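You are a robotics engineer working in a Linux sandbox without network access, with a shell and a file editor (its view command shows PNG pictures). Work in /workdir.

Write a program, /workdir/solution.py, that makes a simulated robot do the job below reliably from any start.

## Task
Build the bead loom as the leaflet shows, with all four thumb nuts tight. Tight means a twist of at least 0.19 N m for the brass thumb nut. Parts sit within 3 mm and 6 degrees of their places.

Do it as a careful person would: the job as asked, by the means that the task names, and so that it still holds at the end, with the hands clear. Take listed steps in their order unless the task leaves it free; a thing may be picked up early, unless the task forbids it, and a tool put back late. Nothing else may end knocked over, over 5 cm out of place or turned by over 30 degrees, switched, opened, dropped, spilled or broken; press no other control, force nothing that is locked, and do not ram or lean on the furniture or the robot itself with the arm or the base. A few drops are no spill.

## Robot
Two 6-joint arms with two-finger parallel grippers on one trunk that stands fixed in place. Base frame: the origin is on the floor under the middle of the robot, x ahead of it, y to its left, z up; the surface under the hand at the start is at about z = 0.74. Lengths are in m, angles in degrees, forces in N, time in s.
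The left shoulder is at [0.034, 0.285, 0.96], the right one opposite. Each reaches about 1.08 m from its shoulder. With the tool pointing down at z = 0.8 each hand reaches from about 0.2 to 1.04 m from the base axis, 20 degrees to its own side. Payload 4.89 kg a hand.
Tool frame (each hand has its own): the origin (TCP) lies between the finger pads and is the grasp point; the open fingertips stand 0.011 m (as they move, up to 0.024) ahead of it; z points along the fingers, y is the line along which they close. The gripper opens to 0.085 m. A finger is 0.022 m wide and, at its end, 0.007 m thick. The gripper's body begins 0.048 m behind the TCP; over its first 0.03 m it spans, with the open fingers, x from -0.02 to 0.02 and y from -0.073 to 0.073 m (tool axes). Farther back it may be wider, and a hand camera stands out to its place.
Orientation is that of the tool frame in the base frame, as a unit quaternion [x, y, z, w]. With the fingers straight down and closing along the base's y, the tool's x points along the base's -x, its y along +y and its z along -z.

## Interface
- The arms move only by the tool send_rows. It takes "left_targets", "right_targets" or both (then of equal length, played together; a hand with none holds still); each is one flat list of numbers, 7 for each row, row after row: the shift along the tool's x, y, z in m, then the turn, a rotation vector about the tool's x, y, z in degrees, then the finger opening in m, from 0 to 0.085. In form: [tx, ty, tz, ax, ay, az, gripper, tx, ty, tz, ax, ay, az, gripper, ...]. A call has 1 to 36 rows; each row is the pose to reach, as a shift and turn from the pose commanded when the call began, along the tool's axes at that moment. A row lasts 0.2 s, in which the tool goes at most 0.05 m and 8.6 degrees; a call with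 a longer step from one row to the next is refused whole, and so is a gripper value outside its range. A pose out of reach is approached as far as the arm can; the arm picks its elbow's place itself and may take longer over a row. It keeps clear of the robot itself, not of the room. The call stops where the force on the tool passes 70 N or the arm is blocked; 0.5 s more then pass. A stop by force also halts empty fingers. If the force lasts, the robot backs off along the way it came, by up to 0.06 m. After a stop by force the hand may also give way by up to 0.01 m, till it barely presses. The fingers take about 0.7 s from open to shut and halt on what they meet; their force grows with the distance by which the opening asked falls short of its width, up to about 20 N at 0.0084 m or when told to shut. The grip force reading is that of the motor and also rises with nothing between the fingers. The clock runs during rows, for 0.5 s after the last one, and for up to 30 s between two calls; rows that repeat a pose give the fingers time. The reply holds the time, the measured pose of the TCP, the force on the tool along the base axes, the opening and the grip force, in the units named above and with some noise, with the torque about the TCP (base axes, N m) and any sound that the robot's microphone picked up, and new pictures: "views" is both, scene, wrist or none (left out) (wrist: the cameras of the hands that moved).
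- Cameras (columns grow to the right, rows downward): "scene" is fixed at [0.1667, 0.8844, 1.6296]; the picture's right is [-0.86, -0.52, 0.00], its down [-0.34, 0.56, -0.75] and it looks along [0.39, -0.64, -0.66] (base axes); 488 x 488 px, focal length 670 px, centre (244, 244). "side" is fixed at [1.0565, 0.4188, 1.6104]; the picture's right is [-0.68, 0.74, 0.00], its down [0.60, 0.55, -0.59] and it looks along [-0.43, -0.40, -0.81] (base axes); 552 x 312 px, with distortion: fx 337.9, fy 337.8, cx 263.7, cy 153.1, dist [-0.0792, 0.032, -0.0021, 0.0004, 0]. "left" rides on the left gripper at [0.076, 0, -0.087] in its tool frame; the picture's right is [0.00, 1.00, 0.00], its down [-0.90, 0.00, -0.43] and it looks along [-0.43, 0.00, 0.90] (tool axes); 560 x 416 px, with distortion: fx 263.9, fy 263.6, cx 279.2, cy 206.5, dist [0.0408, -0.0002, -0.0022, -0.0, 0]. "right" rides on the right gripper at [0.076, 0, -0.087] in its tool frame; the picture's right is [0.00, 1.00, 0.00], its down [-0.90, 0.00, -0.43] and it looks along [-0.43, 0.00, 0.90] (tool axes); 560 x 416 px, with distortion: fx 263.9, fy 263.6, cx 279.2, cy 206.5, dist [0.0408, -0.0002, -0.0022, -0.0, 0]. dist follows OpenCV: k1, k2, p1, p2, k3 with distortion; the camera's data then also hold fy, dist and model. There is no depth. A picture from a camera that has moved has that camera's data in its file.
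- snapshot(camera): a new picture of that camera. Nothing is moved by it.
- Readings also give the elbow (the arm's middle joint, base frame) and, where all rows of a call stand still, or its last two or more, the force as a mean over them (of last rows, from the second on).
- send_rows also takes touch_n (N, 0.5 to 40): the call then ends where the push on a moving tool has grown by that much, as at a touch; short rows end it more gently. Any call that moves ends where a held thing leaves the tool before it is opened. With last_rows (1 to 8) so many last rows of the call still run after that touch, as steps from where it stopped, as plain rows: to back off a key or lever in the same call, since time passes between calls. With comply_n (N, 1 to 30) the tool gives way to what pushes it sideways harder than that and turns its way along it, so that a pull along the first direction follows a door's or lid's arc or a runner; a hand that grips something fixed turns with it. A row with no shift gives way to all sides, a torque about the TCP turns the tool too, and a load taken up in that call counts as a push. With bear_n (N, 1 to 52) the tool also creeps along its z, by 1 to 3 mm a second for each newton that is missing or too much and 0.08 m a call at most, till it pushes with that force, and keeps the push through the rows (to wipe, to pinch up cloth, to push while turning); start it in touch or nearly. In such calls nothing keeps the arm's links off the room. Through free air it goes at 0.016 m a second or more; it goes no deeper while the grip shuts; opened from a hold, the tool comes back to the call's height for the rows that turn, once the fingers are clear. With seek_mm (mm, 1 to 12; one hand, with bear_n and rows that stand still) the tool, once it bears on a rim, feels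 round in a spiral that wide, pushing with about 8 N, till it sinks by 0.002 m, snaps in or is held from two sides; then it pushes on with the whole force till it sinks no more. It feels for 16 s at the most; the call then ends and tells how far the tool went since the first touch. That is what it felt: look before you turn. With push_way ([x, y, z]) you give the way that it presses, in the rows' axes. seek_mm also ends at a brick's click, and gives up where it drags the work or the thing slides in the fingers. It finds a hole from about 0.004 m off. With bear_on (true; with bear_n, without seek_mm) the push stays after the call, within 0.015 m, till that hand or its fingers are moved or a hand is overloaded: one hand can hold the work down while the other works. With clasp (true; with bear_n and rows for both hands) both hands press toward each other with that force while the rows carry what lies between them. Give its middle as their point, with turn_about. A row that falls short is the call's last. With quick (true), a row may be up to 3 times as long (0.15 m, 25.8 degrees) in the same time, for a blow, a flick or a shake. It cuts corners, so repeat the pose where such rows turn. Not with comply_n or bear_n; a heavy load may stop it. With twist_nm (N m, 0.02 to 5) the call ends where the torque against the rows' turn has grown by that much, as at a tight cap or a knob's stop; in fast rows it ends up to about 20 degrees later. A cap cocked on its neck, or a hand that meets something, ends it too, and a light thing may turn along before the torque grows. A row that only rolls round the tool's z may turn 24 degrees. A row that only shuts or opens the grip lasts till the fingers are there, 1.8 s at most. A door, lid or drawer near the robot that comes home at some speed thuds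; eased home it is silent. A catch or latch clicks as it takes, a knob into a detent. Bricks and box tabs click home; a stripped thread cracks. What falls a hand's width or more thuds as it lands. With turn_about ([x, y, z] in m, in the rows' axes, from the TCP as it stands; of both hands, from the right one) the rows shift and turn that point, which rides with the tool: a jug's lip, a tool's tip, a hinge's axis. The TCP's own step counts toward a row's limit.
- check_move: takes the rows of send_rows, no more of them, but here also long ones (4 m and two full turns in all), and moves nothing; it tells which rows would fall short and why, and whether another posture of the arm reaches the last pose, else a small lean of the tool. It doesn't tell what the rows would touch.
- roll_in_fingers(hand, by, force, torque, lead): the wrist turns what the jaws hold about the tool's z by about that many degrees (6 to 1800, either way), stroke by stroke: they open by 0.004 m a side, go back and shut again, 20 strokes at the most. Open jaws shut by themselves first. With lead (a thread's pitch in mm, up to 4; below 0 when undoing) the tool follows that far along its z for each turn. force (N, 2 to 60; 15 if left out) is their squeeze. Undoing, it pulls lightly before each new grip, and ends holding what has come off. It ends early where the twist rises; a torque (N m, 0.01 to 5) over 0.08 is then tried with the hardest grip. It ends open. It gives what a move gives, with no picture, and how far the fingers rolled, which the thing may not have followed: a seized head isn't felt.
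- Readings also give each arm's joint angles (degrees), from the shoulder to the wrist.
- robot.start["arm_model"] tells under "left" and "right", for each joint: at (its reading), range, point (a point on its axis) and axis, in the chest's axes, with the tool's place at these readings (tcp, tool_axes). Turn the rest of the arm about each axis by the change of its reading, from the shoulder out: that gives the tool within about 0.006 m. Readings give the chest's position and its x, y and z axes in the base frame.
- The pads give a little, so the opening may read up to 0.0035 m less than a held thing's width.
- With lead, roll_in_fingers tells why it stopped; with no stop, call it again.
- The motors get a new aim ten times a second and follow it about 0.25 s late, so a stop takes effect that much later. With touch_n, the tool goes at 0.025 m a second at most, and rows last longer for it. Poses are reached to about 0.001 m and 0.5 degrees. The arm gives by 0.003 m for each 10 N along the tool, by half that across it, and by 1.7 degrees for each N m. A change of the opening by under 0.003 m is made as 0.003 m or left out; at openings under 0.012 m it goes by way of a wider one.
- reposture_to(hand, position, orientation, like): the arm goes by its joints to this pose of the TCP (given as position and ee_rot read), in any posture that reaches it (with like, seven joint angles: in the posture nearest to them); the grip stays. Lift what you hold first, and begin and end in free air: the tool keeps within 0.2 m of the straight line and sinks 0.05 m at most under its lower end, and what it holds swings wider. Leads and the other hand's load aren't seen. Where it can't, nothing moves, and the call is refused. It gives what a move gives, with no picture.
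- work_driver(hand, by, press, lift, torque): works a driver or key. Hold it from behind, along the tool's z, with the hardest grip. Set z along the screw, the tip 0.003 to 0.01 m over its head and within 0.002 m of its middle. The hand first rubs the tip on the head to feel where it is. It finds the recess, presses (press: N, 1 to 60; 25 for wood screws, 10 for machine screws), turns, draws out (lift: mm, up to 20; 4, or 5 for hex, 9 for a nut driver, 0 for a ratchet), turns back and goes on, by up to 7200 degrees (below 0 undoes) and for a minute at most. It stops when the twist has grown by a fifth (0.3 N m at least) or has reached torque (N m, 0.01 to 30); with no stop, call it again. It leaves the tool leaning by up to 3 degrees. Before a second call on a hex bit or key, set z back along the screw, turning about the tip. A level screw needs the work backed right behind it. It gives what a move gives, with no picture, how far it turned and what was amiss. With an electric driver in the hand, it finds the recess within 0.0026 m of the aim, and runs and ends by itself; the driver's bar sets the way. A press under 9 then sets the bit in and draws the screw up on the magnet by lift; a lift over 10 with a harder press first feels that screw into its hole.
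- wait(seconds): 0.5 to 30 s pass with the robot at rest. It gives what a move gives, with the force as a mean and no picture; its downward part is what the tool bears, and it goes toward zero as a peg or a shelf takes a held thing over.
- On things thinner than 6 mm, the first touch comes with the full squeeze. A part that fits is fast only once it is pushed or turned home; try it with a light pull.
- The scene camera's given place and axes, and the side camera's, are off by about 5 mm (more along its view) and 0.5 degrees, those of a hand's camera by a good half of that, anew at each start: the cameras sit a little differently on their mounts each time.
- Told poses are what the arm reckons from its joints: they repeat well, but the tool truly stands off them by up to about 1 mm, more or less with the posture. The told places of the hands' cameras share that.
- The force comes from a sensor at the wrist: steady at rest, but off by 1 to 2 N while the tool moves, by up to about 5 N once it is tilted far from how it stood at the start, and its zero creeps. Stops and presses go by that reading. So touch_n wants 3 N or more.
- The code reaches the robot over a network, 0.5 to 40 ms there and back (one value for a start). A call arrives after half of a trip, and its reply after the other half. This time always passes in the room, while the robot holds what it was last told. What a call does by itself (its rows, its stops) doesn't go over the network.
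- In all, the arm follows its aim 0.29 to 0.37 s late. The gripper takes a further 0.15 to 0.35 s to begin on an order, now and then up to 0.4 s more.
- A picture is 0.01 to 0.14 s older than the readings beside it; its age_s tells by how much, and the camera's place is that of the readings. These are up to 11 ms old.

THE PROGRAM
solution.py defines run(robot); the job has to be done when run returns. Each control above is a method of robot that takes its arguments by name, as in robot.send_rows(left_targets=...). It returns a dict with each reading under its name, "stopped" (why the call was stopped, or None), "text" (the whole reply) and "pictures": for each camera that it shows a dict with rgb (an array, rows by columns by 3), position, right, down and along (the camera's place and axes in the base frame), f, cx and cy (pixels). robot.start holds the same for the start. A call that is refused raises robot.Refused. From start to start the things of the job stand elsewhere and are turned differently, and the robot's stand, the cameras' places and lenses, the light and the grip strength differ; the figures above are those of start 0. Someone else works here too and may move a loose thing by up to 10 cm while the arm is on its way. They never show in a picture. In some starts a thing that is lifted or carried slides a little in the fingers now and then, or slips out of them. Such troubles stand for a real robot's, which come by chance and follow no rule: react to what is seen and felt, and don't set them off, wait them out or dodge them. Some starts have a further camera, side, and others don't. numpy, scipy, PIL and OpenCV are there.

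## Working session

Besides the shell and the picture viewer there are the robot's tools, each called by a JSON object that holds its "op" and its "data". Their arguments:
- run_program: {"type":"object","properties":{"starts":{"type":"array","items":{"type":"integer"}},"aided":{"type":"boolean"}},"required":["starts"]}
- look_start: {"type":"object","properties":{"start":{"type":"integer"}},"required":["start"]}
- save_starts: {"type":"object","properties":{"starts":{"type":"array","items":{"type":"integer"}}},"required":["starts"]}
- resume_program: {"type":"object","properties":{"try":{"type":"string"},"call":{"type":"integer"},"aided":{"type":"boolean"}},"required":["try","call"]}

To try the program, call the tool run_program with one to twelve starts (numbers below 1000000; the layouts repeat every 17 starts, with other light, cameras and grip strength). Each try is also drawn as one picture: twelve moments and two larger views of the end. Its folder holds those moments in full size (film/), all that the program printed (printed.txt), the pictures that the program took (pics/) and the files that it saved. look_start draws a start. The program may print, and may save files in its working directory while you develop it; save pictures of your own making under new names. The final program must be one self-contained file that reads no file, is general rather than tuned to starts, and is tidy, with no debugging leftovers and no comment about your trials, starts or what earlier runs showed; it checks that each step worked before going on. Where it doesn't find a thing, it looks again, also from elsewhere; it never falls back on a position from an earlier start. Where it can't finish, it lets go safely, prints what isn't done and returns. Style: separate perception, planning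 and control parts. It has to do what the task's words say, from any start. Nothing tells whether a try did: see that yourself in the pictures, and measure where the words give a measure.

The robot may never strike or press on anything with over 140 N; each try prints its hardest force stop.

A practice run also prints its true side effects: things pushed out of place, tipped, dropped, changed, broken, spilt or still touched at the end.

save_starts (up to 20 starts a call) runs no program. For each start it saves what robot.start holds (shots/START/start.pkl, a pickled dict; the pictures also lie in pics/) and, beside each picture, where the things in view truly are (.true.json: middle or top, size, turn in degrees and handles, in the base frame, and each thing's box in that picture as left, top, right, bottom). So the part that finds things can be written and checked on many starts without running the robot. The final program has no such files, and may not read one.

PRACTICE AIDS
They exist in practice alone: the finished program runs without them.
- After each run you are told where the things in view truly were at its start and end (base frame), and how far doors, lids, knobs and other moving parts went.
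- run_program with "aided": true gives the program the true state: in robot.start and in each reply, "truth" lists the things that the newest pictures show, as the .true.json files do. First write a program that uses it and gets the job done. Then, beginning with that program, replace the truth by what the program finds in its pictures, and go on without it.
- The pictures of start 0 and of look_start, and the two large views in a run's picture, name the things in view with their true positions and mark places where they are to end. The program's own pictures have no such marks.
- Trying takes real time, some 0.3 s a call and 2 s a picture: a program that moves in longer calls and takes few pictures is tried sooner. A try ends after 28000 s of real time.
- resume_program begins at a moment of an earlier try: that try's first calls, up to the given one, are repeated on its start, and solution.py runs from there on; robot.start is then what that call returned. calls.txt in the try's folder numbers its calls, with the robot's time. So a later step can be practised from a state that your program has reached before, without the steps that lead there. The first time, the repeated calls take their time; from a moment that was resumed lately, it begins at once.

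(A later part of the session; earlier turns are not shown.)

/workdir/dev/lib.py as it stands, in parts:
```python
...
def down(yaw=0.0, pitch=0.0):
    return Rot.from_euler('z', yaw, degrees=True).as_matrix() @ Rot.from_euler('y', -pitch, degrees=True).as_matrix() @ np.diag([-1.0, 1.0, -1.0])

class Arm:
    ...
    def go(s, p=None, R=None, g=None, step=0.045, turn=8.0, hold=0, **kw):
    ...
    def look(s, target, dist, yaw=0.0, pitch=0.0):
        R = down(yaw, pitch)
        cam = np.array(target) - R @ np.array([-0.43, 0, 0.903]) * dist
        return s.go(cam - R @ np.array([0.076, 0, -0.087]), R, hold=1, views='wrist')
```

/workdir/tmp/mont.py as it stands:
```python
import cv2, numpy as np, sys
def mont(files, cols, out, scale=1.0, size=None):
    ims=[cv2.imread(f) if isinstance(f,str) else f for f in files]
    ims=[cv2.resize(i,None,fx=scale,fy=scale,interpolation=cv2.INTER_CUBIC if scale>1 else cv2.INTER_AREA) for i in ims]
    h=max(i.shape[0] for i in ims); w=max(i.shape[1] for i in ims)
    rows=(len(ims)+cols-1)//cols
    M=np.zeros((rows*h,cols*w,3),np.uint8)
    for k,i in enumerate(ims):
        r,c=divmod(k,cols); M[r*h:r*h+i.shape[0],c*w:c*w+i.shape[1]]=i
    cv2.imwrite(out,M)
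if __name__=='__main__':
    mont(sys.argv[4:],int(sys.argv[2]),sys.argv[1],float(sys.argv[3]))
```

View /workdir/tmp/a.png

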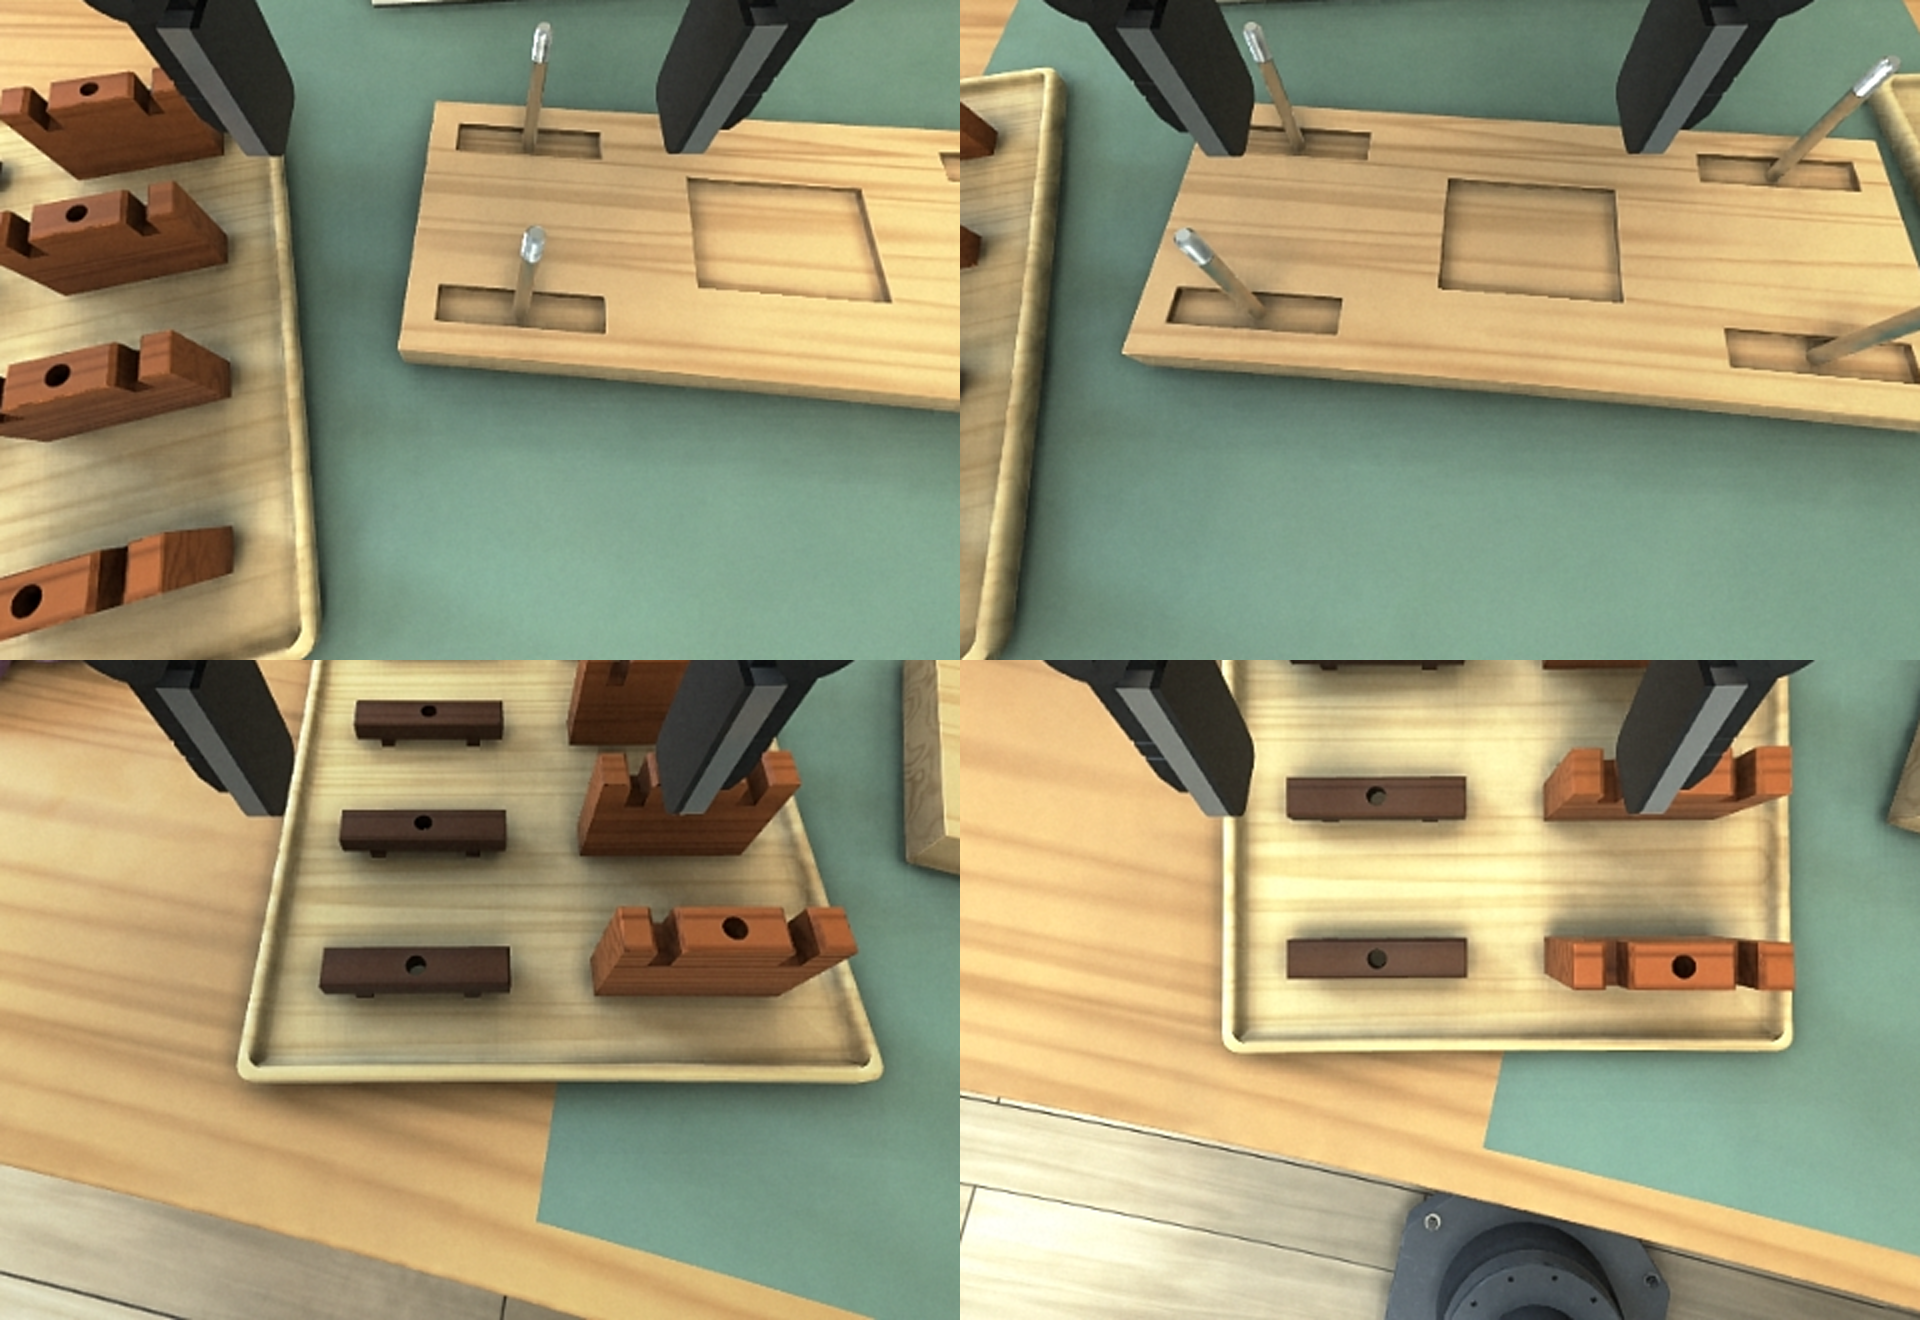

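View /workdir/tmp/b.png

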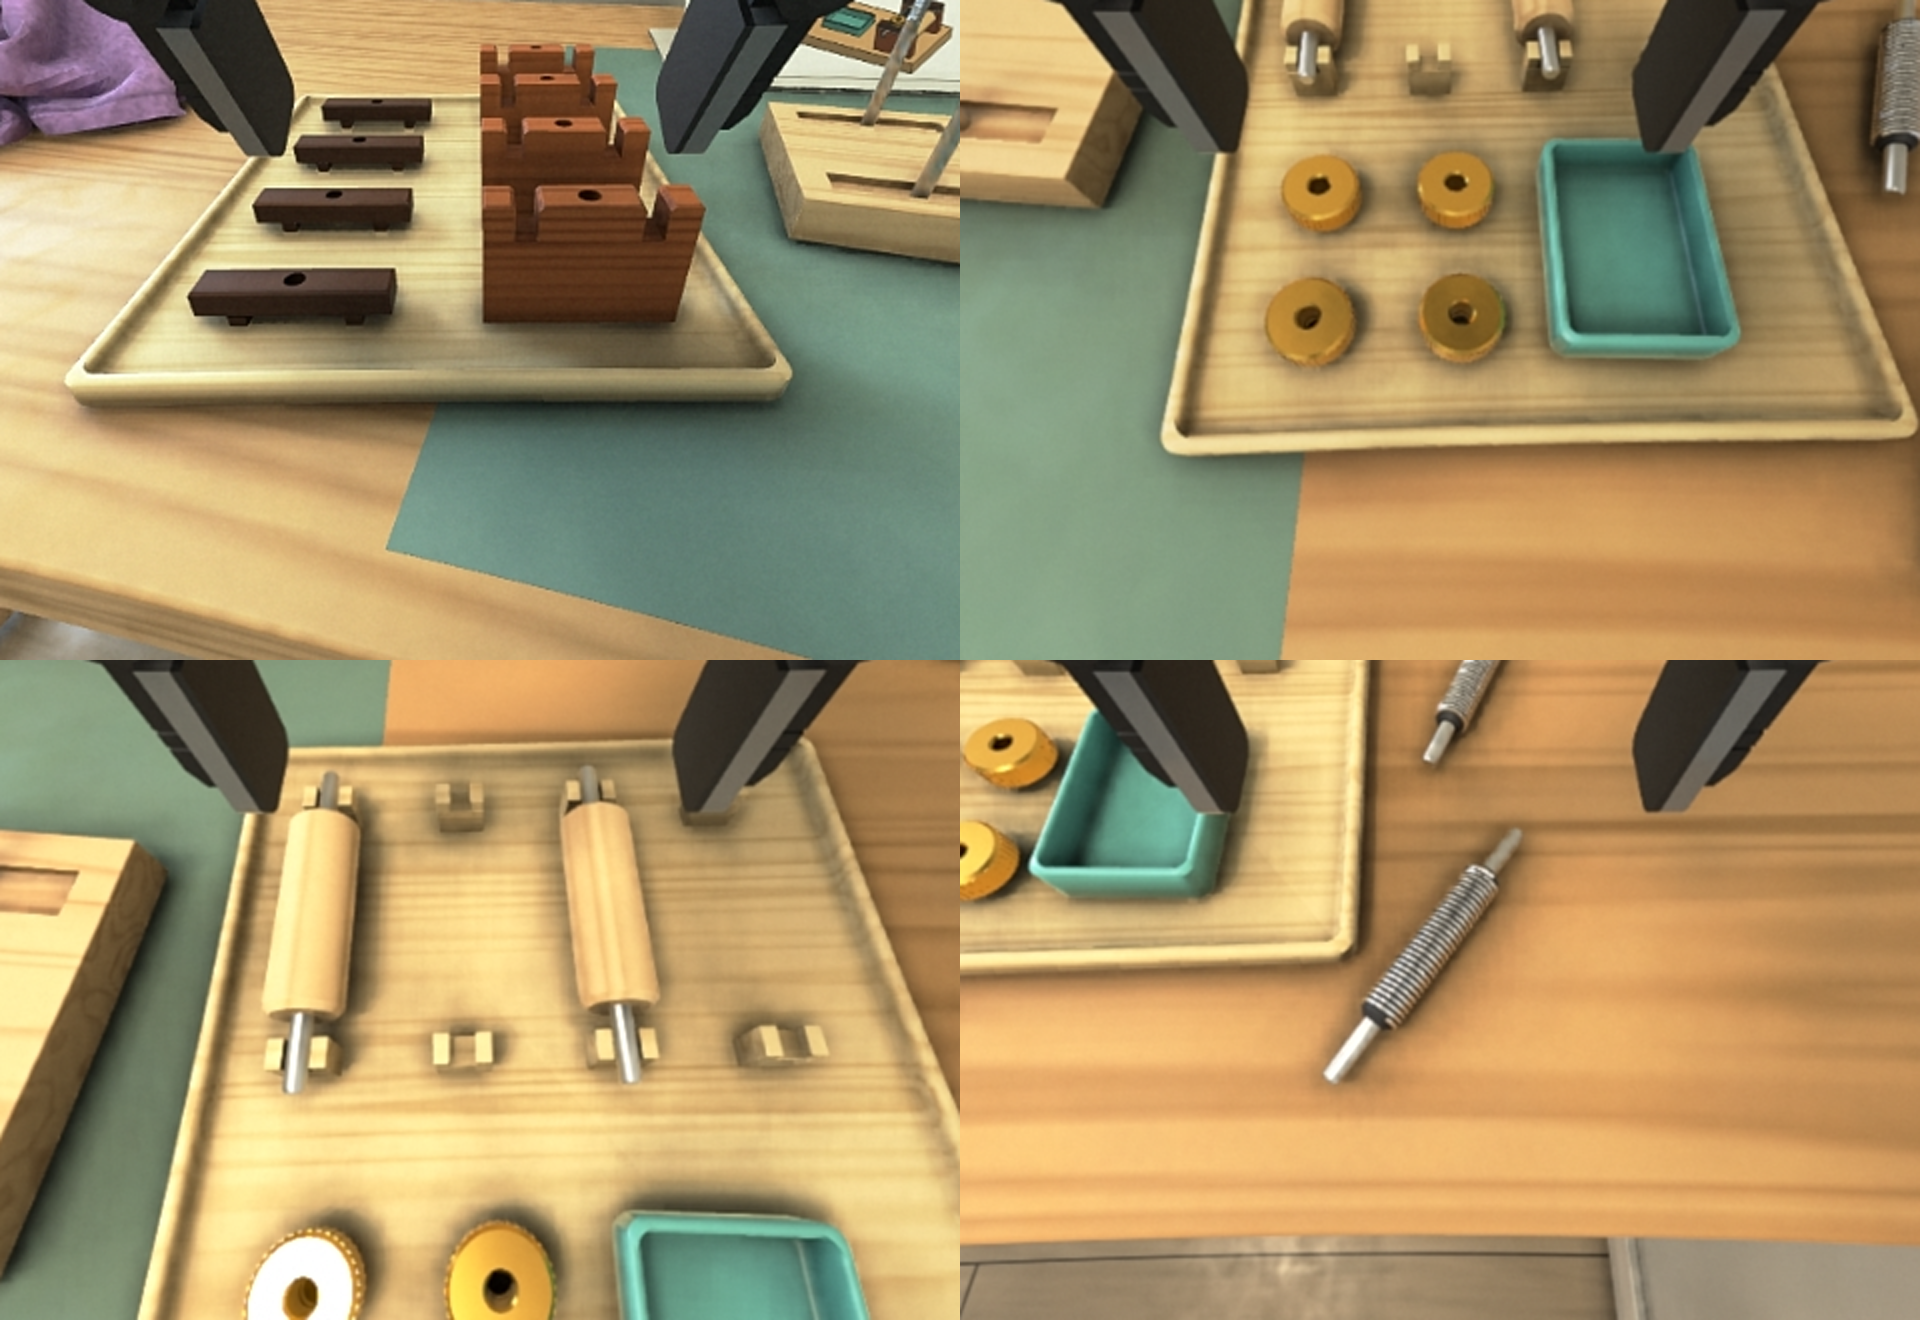

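```bash
cd /workdir
cat > dev/e2.py <<'E'
def run(robot):
    L = Arm(robot, 'left'); R = Arm(robot, 'right')
    t = robot.start['truth']
    get = lambda n: [np.array(x['centre']) for x in t if x['name'] == n]
    base = get('loom base')[0]; base[2] = 0.76
    out = []
    def keep(tag, r):
        r = dict(r); r['tag'] = tag; out.append(r)
    def tour(A, tag, c, views):
        for d, yaw, pitch in views:
            A.go(A.p + [0, 0, max(0, 0.9 - A.p[2])])
            keep(tag, A.look(c, d, yaw, pitch))
    R.go([0.45, -0.5, 1.05]); 
    V = [(0.24, 0, 0), (0.24, 45, 0), (0.24, 90, 0), (0.24, 0, -25), (0.24, -45, 0), (0.24, -90, 0), (0.3, 0, -10), (0.22, 0, 20)]
    tour(L, 'base', base, V)
    tour(L, 'stud', base + [0, 0.1, 0.02], [(0.19, 0, 0), (0.19, -90, 0), (0.19, 60, 0)])
    L.look(base + [-0.15, 0, 0], 0.22, 0, 0)
    for g in (0.085, 0.064, 0.05, 0.035, 0.022, 0.014, 0.0):
        keep('finger', L.go(g=g, hold=5, views='wrist'))
    L.go(g=0.085, hold=3)
    c = (get('loom cheek')[0] + get('axle keeper')[0]) / 2
    tour(L, 'left', c, [(0.17, 0, 0), (0.17, 60, 0), (0.17, -60, 0), (0.17, 0, 30), (0.17, -90, -10), (0.17, 90, -10)])
    L.go([0.45, 0.5, 1.05], down())
    tour(R, 'base', base, V)
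    R.look(base + [-0.15, 0, 0], 0.22, 0, 0)
    for g in (0.085, 0.064, 0.05, 0.035, 0.022, 0.014, 0.0):
        keep('finger', R.go(g=g, hold=5, views='wrist'))
    R.go(g=0.085, hold=3)
    c = get('warp roller')[0] + [-0.0, -0.06, 0]
    tour(R, 'right', c, [(0.18, 0, 0), (0.18, 60, 0), (0.18, -60, 0), (0.18, 0, 30), (0.18, -90, -10), (0.18, 90, -10)])
    c = get('bead dish')[0] + [0, 0.04, 0]
    tour(R, 'dish', c, [(0.17, 0, 0), (0.17, 60, 0), (0.17, -60, 0), (0.17, 0, 30), (0.17, -90, -10), (0.17, 90, -10)])
    pickle.dump(out, open('out.pkl', 'wb'))
E
cat dev/lib.py dev/e2.py > solution.py
```

```text
(no output)
```

{"op": "run_program", "data": {"starts": [0,1,11], "aided": true}}

```text
start 0: the program ran to its end; ended at 193 s after 94 calls; force stops 0; side effects: none; picture: runs/003_start0/film.png
truly, at the start (base frame, m): loom base middle [0.734, -0.026, 0.783], turned -95.0 degrees; loom cheek middle [0.616, 0.213, 0.769], turned -77.0 degrees; axle keeper middle [0.595, 0.305, 0.753], turned -77.0 degrees; loom cheek middle [0.672, 0.226, 0.769], turned -77.0 degrees; axle keeper middle [0.651, 0.318, 0.753], turned -77.0 degrees; loom cheek middle [0.729, 0.239, 0.769], turned -77.0 degrees; axle keeper middle [0.708, 0.331, 0.753], turned -77.0 degrees; loom cheek middle [0.785, 0.252, 0.769], turned -77.0 degrees; axle keeper middle [0.764, 0.344, 0.753], turned -77.0 degrees; warp roller middle [0.756, -0.24, 0.762], turned -88.0 degrees; spring bar middle [0.591, -0.448, 0.747], turned -125.0 degrees; warp roller middle [0.758, -0.328, 0.762], turned -88.0 degrees; spring bar middle [0.713, -0.464, 0.747], turned 68.0 degrees; bead dish middle [0.642, -0.349, 0.755], turned 180.0 degrees; brass thumb nut middle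 [0.616, -0.251, 0.753], turned 92.0 degrees; brass thumb nut middle [0.617, -0.296, 0.753], turned 92.0 degrees
truly, at the end (base frame, m): loom base middle [0.734, -0.026, 0.783], turned -95.0 degrees; loom cheek middle [0.616, 0.213, 0.769], turned -77.0 degrees; axle keeper middle [0.595, 0.305, 0.753], turned -77.0 degrees; loom cheek middle [0.672, 0.226, 0.769], turned -77.0 degrees; axle keeper middle [0.651, 0.318, 0.753], turned -77.0 degrees; loom cheek middle [0.729, 0.239, 0.769], turned -77.0 degrees; axle keeper middle [0.708, 0.331, 0.753], turned -77.0 degrees; loom cheek middle [0.785, 0.252, 0.769], turned -77.0 degrees; axle keeper middle [0.764, 0.344, 0.753], turned -77.0 degrees; warp roller middle [0.756, -0.24, 0.762], turned -88.0 degrees; spring bar middle [0.591, -0.448, 0.747], turned -125.0 degrees; warp roller middle [0.758, -0.328, 0.762], turned -88.0 degrees; spring bar middle [0.713, -0.464, 0.747], turned 68.0 degrees; bead dish middle [0.642, -0.349, 0.755], turned 180.0 degrees; brass thumb nut middle [0.616, -0.251, 0.753], turned 92.0 degrees; brass thumb nut middle [0.617, -0.296, 0.753], turned 92.0 degrees

start 1: the program ran to its end; ended at 189 s after 94 calls; force stops 0; side effects: none; picture: runs/003_start1/film.png
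truly, at the start (base frame, m): loom base middle [0.55, -0.068, 0.783], turned -98.0 degrees; loom cheek middle [0.467, 0.169, 0.769], turned -88.0 degrees; axle keeper middle [0.464, 0.263, 0.753], turned -88.0 degrees; loom cheek middle [0.525, 0.17, 0.769], turned -88.0 degrees; axle keeper middle [0.522, 0.264, 0.753], turned -88.0 degrees; loom cheek middle [0.583, 0.172, 0.769], turned -88.0 degrees; axle keeper middle [0.58, 0.266, 0.753], turned -88.0 degrees; loom cheek middle [0.641, 0.174, 0.769], turned -88.0 degrees; axle keeper middle [0.638, 0.268, 0.753], turned -88.0 degrees; warp roller middle [0.648, -0.279, 0.758], turned 95.0 degrees; spring bar middle [0.606, -0.335, 0.757], turned -100.0 degrees; warp roller middle [0.61, -0.386, 0.762], turned -90.0 degrees; spring bar middle [0.66, -0.472, 0.759], turned 178.0 degrees; bead dish middle [0.494, -0.425, 0.755], turned 0.0 degrees; brass thumb nut middle [0.511, -0.494, 0.747], turned -150.0 degrees; brass thumb nut middle [0.611, -0.446, 0.753], turned 117.0 degrees
truly, at the end (base frame, m): loom base middle [0.55, -0.068, 0.783], turned -98.0 degrees; loom cheek middle [0.467, 0.169, 0.769], turned -88.0 degrees; axle keeper middle [0.464, 0.263, 0.753], turned -88.0 degrees; loom cheek middle [0.525, 0.17, 0.769], turned -88.0 degrees; axle keeper middle [0.522, 0.264, 0.753], turned -88.0 degrees; loom cheek middle [0.583, 0.172, 0.769], turned -88.0 degrees; axle keeper middle [0.58, 0.266, 0.753], turned -88.0 degrees; loom cheek middle [0.641, 0.174, 0.769], turned -88.0 degrees; axle keeper middle [0.638, 0.268, 0.753], turned -88.0 degrees; warp roller middle [0.648, -0.279, 0.758], turned 95.0 degrees; spring bar middle [0.606, -0.335, 0.757], turned -100.0 degrees; warp roller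 middle [0.61, -0.386, 0.762], turned -90.0 degrees; spring bar middle [0.66, -0.472, 0.759], turned 178.0 degrees; bead dish middle [0.494, -0.425, 0.755], turned 0.0 degrees; brass thumb nut middle [0.511, -0.494, 0.747], turned -150.0 degrees; brass thumb nut middle [0.611, -0.446, 0.753], turned 117.0 degrees

start 11: the program ran to its end; ended at 190 s after 94 calls; force stops 0; side effects: none; picture: runs/003_start11/film.png
truly, at the start (base frame, m): loom base middle [0.668, -0.016, 0.783], turned -97.0 degrees; loom cheek middle [0.524, 0.244, 0.769], turned -92.0 degrees; axle keeper middle [0.527, 0.338, 0.753], turned -92.0 degrees; loom cheek middle [0.582, 0.243, 0.769], turned -92.0 degrees; axle keeper middle [0.585, 0.336, 0.753], turned -92.0 degrees; loom cheek middle [0.64, 0.241, 0.769], turned -92.0 degrees; axle keeper middle [0.643, 0.334, 0.753], turned -92.0 degrees; loom cheek middle [0.698, 0.239, 0.769], turned -92.0 degrees; axle keeper middle [0.701, 0.333, 0.753], turned -92.0 degrees; warp roller middle [0.71, -0.248, 0.762], turned -90.0 degrees; spring bar middle [0.71, -0.292, 0.762], turned -90.0 degrees; warp roller middle [0.758, -0.359, 0.76], turned 90.0 degrees; spring bar middle [0.698, -0.454, 0.75], turned -58.0 degrees; bead dish middle [0.594, -0.375, 0.755], turned 0.0 degrees; brass thumb nut middle [0.57, -0.255, 0.753], turned 90.0 degrees; brass thumb nut middle [0.57, -0.3, 0.753], turned 90.0 degrees
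truly, at the end (base frame, m): loom base middle [0.668, -0.016, 0.783], turned -97.0 degrees; loom cheek middle [0.524, 0.244, 0.769], turned -92.0 degrees; axle keeper middle [0.527, 0.338, 0.753], turned -92.0 degrees; loom cheek middle [0.582, 0.243, 0.769], turned -92.0 degrees; axle keeper middle [0.585, 0.336, 0.753], turned -92.0 degrees; loom cheek middle [0.64, 0.241, 0.769], turned -92.0 degrees; axle keeper middle [0.643, 0.334, 0.753], turned -92.0 degrees; loom cheek middle [0.698, 0.239, 0.769], turned -92.0 degrees; axle keeper middle [0.701, 0.333, 0.753], turned -92.0 degrees; warp roller middle [0.71, -0.248, 0.762], turned -90.0 degrees; spring bar middle [0.71, -0.292, 0.762], turned -90.0 degrees; warp roller middle [0.758, -0.359, 0.76], turned 90.0 degrees; spring bar middle [0.698, -0.454, 0.75], turned -58.0 degrees; bead dish middle [0.594, -0.375, 0.755], turned 0.0 degrees; brass thumb nut middle [0.57, -0.255, 0.753], turned 90.0 degrees; brass thumb nut middle [0.57, -0.3, 0.753], turned 90.0 degrees
```

```bash
cd /workdir; ls -la --time-style=full-iso runs/*/out.pkl runs/*/solution.py; cat runs/00[345]*/printed.txt | cut -c1-200 | tail -20
```

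```text
-rw-r--r-- 1 agent agent  8442454 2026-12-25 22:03:35.708749909 +0000 runs/002_start0/out.pkl
-rw-r--r-- 1 agent agent     2633 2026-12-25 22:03:08.524748916 +0000 runs/002_start0/solution.py
-rw-r--r-- 1 agent agent 35882823 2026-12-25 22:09:53.708763725 +0000 runs/003_start0/out.pkl
-rw-r--r-- 1 agent agent     3494 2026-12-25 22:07:00.340763574 +0000 runs/003_start0/solution.py
-rw-r--r-- 1 agent agent 35882155 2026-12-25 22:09:47.752763507 +0000 runs/003_start1/out.pkl
-rw-r--r-- 1 agent agent     3494 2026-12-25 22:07:00.944514658 +0000 runs/003_start1/solution.py
-rw-r--r-- 1 agent agent 35882118 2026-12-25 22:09:46.416763459 +0000 runs/003_start11/out.pkl
-rw-r--r-- 1 agent agent     3494 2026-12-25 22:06:59.535666392 +0000 runs/003_start11/solution.py
```

```bash
cd /workdir; cat > tmp/ba.py <<'E'
"""feature based bundle adjustment for the mount error (dev only)"""
import pickle, numpy as np, cv2, sys
from scipy.spatial.transform import Rotation as Rot
from scipy.optimize import least_squares
def load(s): return pickle.load(open(f'runs/003_start{s}/out.pkl','rb'))
for s in (0,1,11):
    D=load(s)
    for hand in ('left','right'):
        rel=[]
        for r in D:
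            if hand in r['pictures']:
                p=r['pictures'][hand]
                R=Rot.from_quat(r[hand+'_ee_rot']).as_matrix(); t=np.array(r[hand+'_position'])
                C=np.c_[p['right'],p['down'],p['along']]
                rel.append(np.r_[R.T@(p['position']-t)*1000,Rot.from_matrix(R.T@C).as_rotvec(degrees=True)])
        rel=np.array(rel); print(s,hand,len(rel),rel.mean(0).round(2),rel.std(0).round(3))
print(D[0].keys()); print({k:v for k,v in D[0]['pictures']['left'].items() if k!='rgb'})
print([ (r['left_grip_width']) for r in D[11:18]])
E
python3 tmp/ba.py; python3 - <<'E'
import sys,pickle; sys.path.insert(0,'tmp')
from mont import mont
D=pickle.load(open('runs/003_start0/out.pkl','rb'))
E=pickle.load(open('runs/003_start1/out.pkl','rb'))
F=pickle.load(open('runs/003_start11/out.pkl','rb'))
g=lambda r:list(r['pictures'].values())[0]['rgb'][:,:,::-1]
import numpy as np
gam=lambda i:(255*(i/255.)**0.6).astype(np.uint8)
mont([gam(g(D[i])[170:,90:470]) for i in (11,14,16,17)]+[gam(g(E[11])[170:,90:470]),gam(g(F[32])[170:,90:470])],2,'tmp/a.png',2)
E
```

```text
0 left 24 [ 76.22   0.25 -85.9  -20.03 -19.94  88.37] [0.268 0.299 0.156 0.082 0.077 0.04 ]
0 right 27 [ 76.07   0.36 -87.34 -20.01 -19.92  88.37] [0.486 0.368 0.153 0.062 0.066 0.063]
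1 left 24 [ 76.49  -0.11 -86.2  -20.04 -19.95  88.36] [0.207 0.214 0.177 0.037 0.054 0.041]
1 right 27 [ 76.55  -0.17 -87.1  -20.01 -19.96  88.36] [0.222 0.286 0.136 0.048 0.05  0.038]
11 left 24 [ 76.15  -0.25 -85.91 -20.03 -19.97  88.39] [0.227 0.263 0.165 0.048 0.067 0.035]
11 right 27 [ 76.08  -0.36 -87.16 -20.05 -19.98  88.39] [0.378 0.336 0.141 0.071 0.074 0.033]
dict_keys(['stopped', 'text', 'time_s', 'left_position', 'left_ee_rot', 'left_wrist_force', 'left_ft_torque', 'left_grip_width', 'left_grasp_force', 'left_joint angles', 'left_elbow', 'right_position', 'right_ee_rot', 'right_wrist_force', 'right_ft_torque', 'right_grip_width', 'right_grasp_force', 'right_joint angles', 'right_elbow', "left joints allow a turn about the tool's z of", 'chest position', 'chest axes', 'truth', 'pictures', 'tag'])
{'position': array([ 0.5652, -0.0165,  0.9755]), 'right': array([4.0e-04, 1.0e+00, 1.5e-03]), 'down': array([ 0.9023, -0.001 ,  0.431 ]), 'along': array([ 0.431 ,  0.0013, -0.9023]), 'f': 263.9, 'cx': 279.2, 'cy': 206.5, 'fy': 263.6, 'dist': array([ 0.0408, -0.0002, -0.0022, -0.    ,  0.    ]), 'model': 'radial', 'age_s': 0.027}
[0.0851, 0.0644, 0.0505, 0.0353, 0.0224, 0.0145, 0.0]
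```

View /workdir/tmp/a.png

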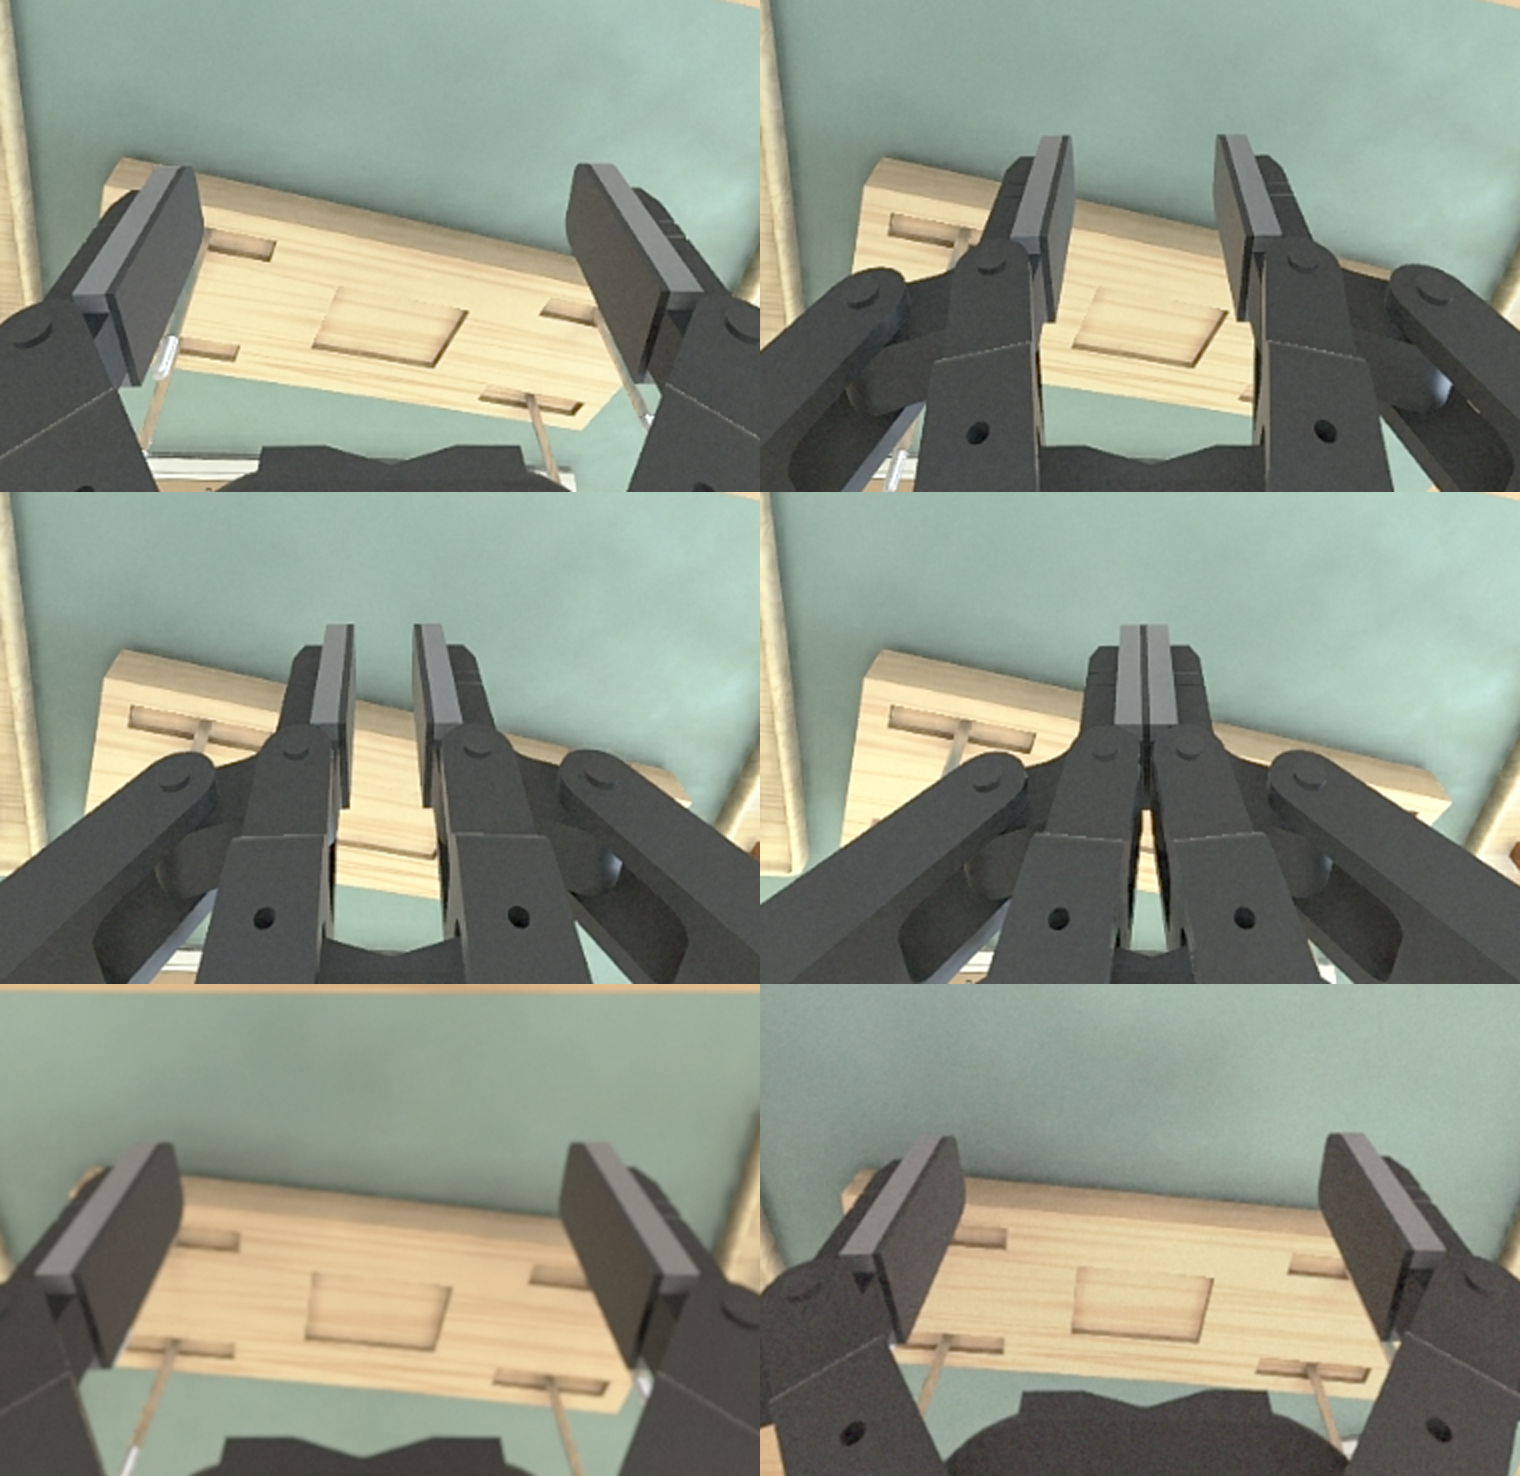

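```bash
cd /workdir; cat > tmp/ba.py <<'E'
import pickle, numpy as np, cv2, sys
from scipy.spatial.transform import Rotation as Rot
np.set_printoptions(precision=2,suppress=True,linewidth=160)
def load(s): return pickle.load(open(f'runs/003_start{s}/out.pkl','rb'))
for s in (0,1,11):
    D=load(s)
    for hand in ('left','right'):
        A=[];b=[];rr=[]
        for r in D:
            if hand in r['pictures']:
                p=r['pictures'][hand]
                R=Rot.from_quat(r[hand+'_ee_rot']).as_matrix(); t=np.array(r[hand+'_position'])
                C=np.c_[p['right'],p['down'],p['along']]
                A.append(np.c_[C,np.eye(3)]); b.append(t-p['position']); rr.append(R.T@C)
        A=np.vstack(A);b=np.hstack(b)
        x=np.linalg.lstsq(A,b,rcond=None)[0]
        M=Rot.from_matrix(rr).mean().as_matrix()
        print(s,hand,-M@x[:3]*1000,x[3:]*1000,((A@x-b).reshape(-1,3)*1000).std(0), np.degrees(np.arctan2(-M[0,2],M[2,2])), M[:,0]*1000)
        if s==0 and hand=='right': print((A@x-b).reshape(-1,3).T*1000)
E
python3 tmp/ba.py
```

```text
0 left [ 76.44  -0.11 -86.74] [-0.22 -0.6   0.81] [0.14 0.14 0.17] 25.479625586574457 [   0.37 1000.     -0.93]
0 right [ 76.27  -0.17 -86.5 ] [-0.29 -0.78 -0.87] [0.11 0.15 0.17] 25.463923125202037 [   0.5 1000.    -0.9]
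[[-0.04 -0.09 -0.13 -0.21  0.14  0.12 -0.09  0.12 -0.02 -0.02 -0.   -0.   -0.   -0.02 -0.02  0.02  0.21  0.17 -0.21  0.07 -0.07  0.16  0.08  0.01 -0.   -0.18
  -0.01]
 [ 0.19  0.11  0.06 -0.12  0.17  0.11  0.11 -0.31 -0.11 -0.11 -0.11 -0.11 -0.12 -0.12 -0.11  0.06  0.34  0.24 -0.13 -0.22  0.02  0.04 -0.02  0.09  0.12  0.02
  -0.1 ]
 [ 0.2   0.14  0.31 -0.16 -0.35 -0.28  0.12 -0.1  -0.01  0.09  0.09  0.09  0.09  0.09  0.09 -0.27  0.16 -0.03 -0.   -0.27  0.05 -0.15  0.05 -0.27  0.01  0.09
   0.21]]
1 left [ 76.33  -0.07 -86.69] [0.24 0.06 0.5 ] [0.14 0.16 0.12] 25.499856293794522 [   0.54 1000.     -0.84]
1 right [ 76.29  -0.06 -86.68] [ 0.38  0.16 -0.43] [0.12 0.12 0.11] 25.480963200665876 [   0.45 1000.     -0.44]
11 left [ 76.3   -0.1  -86.43] [-0.22  0.21  0.52] [0.11 0.16 0.19] 25.504694866509613 [  -0.15 1000.     -0.72]
11 right [ 76.3   -0.07 -86.86] [-0.32  0.42 -0.31] [0.14 0.15 0.15] 25.518346847164434 [  -0.15 1000.     -0.84]
```

```bash
cd /workdir; mkdir -p src; cat > src/00_head.py <<'E'
"""Builds the bead loom: cheeks, dish, spring bars, rollers, keepers and four tight thumb nuts.

Lengths are in millimetres and angles in degrees, except at the robot's own interface.
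A pose is a 4 x 4 matrix that takes points from a thing's own frame to the base frame.
"""
import itertools
import math

import cv2
import numpy as np
from scipy import ndimage
from scipy.spatial.transform import Rotation

X, Y, Z = np.eye(3)


# ============================================================================ geometry

def pose(position=(0, 0, 0), rotation=None):
    matrix = np.eye(4)
    matrix[:3, 3] = position
    if rotation is not None:
        matrix[:3, :3] = rotation
    return matrix


def turn(axis, degrees):
    return Rotation.from_rotvec(np.asarray(axis, float) * math.radians(degrees)).as_matrix()


def inverse(matrix):
    return pose(-matrix[:3, :3].T @ matrix[:3, 3], matrix[:3, :3].T)


def place(matrix, points):
    return np.asarray(points, float) @ matrix[:3, :3].T + matrix[:3, 3]


def unit(vectors):
    vectors = np.asarray(vectors, float)
    return vectors / np.maximum(np.linalg.norm(vectors, axis=-1, keepdims=True), 1e-12)


def heading(vector):
    return math.degrees(math.atan2(vector[1], vector[0]))


def wrap(degrees, period=360.0):
    return (degrees + period / 2) % period - period / 2


def angle_between(a, b):
    return math.degrees(math.acos(np.clip(np.dot(unit(a), unit(b)), -1, 1)))


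def twist_pose(twist):
    """The small motion that six numbers give: a shift, then a rotation vector in radians."""
    return pose(twist[:3], Rotation.from_rotvec(twist[3:]).as_matrix())


def pose_twist(matrix):
    return np.r_[matrix[:3, 3], Rotation.from_matrix(matrix[:3, :3]).as_rotvec()]


def shifted(matrix, shift):
    return pose(shift) @ matrix


def lifted(matrix, height):
    return shifted(matrix, height * Z)


def align(a, b):
    """The least rotation that takes direction a to direction b."""
    axis = np.cross(unit(a), unit(b))
    if np.linalg.norm(axis) < 1e-9:
        axis = np.cross(a, X if abs(unit(a)[0]) < 0.9 else Y)
    return turn(unit(axis), angle_between(a, b))


class Box:
    def __init__(self, low, high):
        self.low, self.high = np.minimum(low, high).astype(float), np.maximum(low, high).astype(float)

    def span(self, eye, rays):
        """Where eye + t * ray enters and leaves the solid."""
        rays = np.where(np.abs(rays) < 1e-9, 1e-9, rays)
        a, b = (self.low - eye) / rays, (self.high - eye) / rays
        return np.minimum(a, b).max(1), np.maximum(a, b).min(1)

    def distance(self, points):
        """Distance to the solid; below zero inside it."""
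        out = np.maximum(self.low - points, points - self.high)
        return np.linalg.norm(np.maximum(out, 0), axis=1) + np.minimum(out.max(1), 0)

    def corners(self):
        return np.array(list(itertools.product(*zip(self.low, self.high))))


class Cylinder:
    """A round solid along z."""

    def __init__(self, radius, low, high, at=(0, 0)):
        self.radius, self.low, self.high, self.at = radius, low, high, np.array(at, float)

    def span(self, eye, rays):
        flat, start = rays[:, :2], eye[:2] - self.at
        a, b = np.maximum((flat ** 2).sum(1), 1e-12), flat @ start
        root = b * b - a * (start @ start - self.radius ** 2)
        half = np.sqrt(np.maximum(root, 0))
        rise = np.where(np.abs(rays[:, 2]) < 1e-9, 1e-9, rays[:, 2])
        c, d = (self.low - eye[2]) / rise, (self.high - eye[2]) / rise
        enter = np.maximum((-b - half) / a, np.minimum(c, d))
        leave = np.minimum((-b + half) / a, np.maximum(c, d))
        return np.where(root > 0, enter, np.inf), leave

    def distance(self, points):
        out = np.c_[np.linalg.norm(points[:, :2] - self.at, axis=1) - self.radius,
                    np.maximum(self.low - points[:, 2], points[:, 2] - self.high)]
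        return np.linalg.norm(np.maximum(out, 0), axis=1) + np.minimum(out.max(1), 0)

    def corners(self):
        rim = np.linspace(0, 2 * np.pi, 16, endpoint=False)
        ring = self.at + self.radius * np.c_[np.cos(rim), np.sin(rim)]
        return np.vstack([np.c_[ring, np.full(16, z)] for z in (self.low, self.high)])

E
cat > tmp/geo.py <<'E'
"""dev: point-feature bundle adjustment -> mount; then orthophotos"""
import pickle, sys
exec(open('src/00_head.py').read())
from scipy.optimize import least_squares
np.set_printoptions(precision=2,suppress=True,linewidth=160)
def load(s): return pickle.load(open(f'runs/003_start{s}/out.pkl','rb'))
class Cam:
    def __init__(s,r,hand):
        p=r['pictures'][hand]; s.p=p; s.rgb=p['rgb']; s.tag=r['tag']; s.g=r[hand+'_grip_width']*1000
        u,_,vt=np.linalg.svd(np.c_[p['right'],p['down'],p['along']])
        s.told=pose(p['position']*1000,u@vt); s.T=s.told
        s.tcp=np.array(r[hand+'_position'])*1000
        s.K=np.array([[p['f'],0,p['cx']],[0,p['fy'],p['cy']],[0,0,1]]); s.d=np.array(p['dist'])
    def proj(s,P,T=None):
        q=place(inverse(s.T if T is None else T),P); x,y=q[:,0]/q[:,2],q[:,1]/q[:,2]
        k1,k2,p1,p2,k3=s.d; r2=x*x+y*y; f=1+r2*(k1+r2*(k2+r2*k3))
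        return np.c_[s.K[0,0]*(x*f+2*p1*x*y+p2*(r2+2*x*x))+s.K[0,2], s.K[1,1]*(y*f+p1*(r2+2*y*y)+2*p2*x*y)+s.K[1,2]]
    def ortho(s,F,w,h,res):
        xs=np.arange(-w/2,w/2,res); ys=np.arange(-h/2,h/2,res); xx,yy=np.meshgrid(xs,ys)
        uv=s.proj(place(F,np.c_[xx.ravel(),yy.ravel(),0*xx.ravel()])).astype(np.float32).reshape(*xx.shape,2)
        return cv2.remap(s.rgb,uv[...,0],uv[...,1],cv2.INTER_CUBIC)
def cams(s,hand): return [Cam(r,hand) for r in load(s) if hand in r['pictures']]
E
cat > tmp/t1.py <<'E'
exec(open('tmp/geo.py').read())
sys.path.insert(0,'tmp'); from mont import mont
C=cams(0,'left')
F=pose([734,-26,758],turn(Z,-95))
ims=[]
for i in (0,2,3,5):
    im=C[i].ortho(F,330,150,1/2.8)[:,:,::-1].copy()
    for x in range(-150,151,50): cv2.line(im,(int((x+165)*2.8),0),(int((x+165)*2.8),20),(0,0,255))
    ims.append(im)
mont(ims,2,'tmp/a.png')
E
python3 tmp/t1.py
```

```text
(no output)
```

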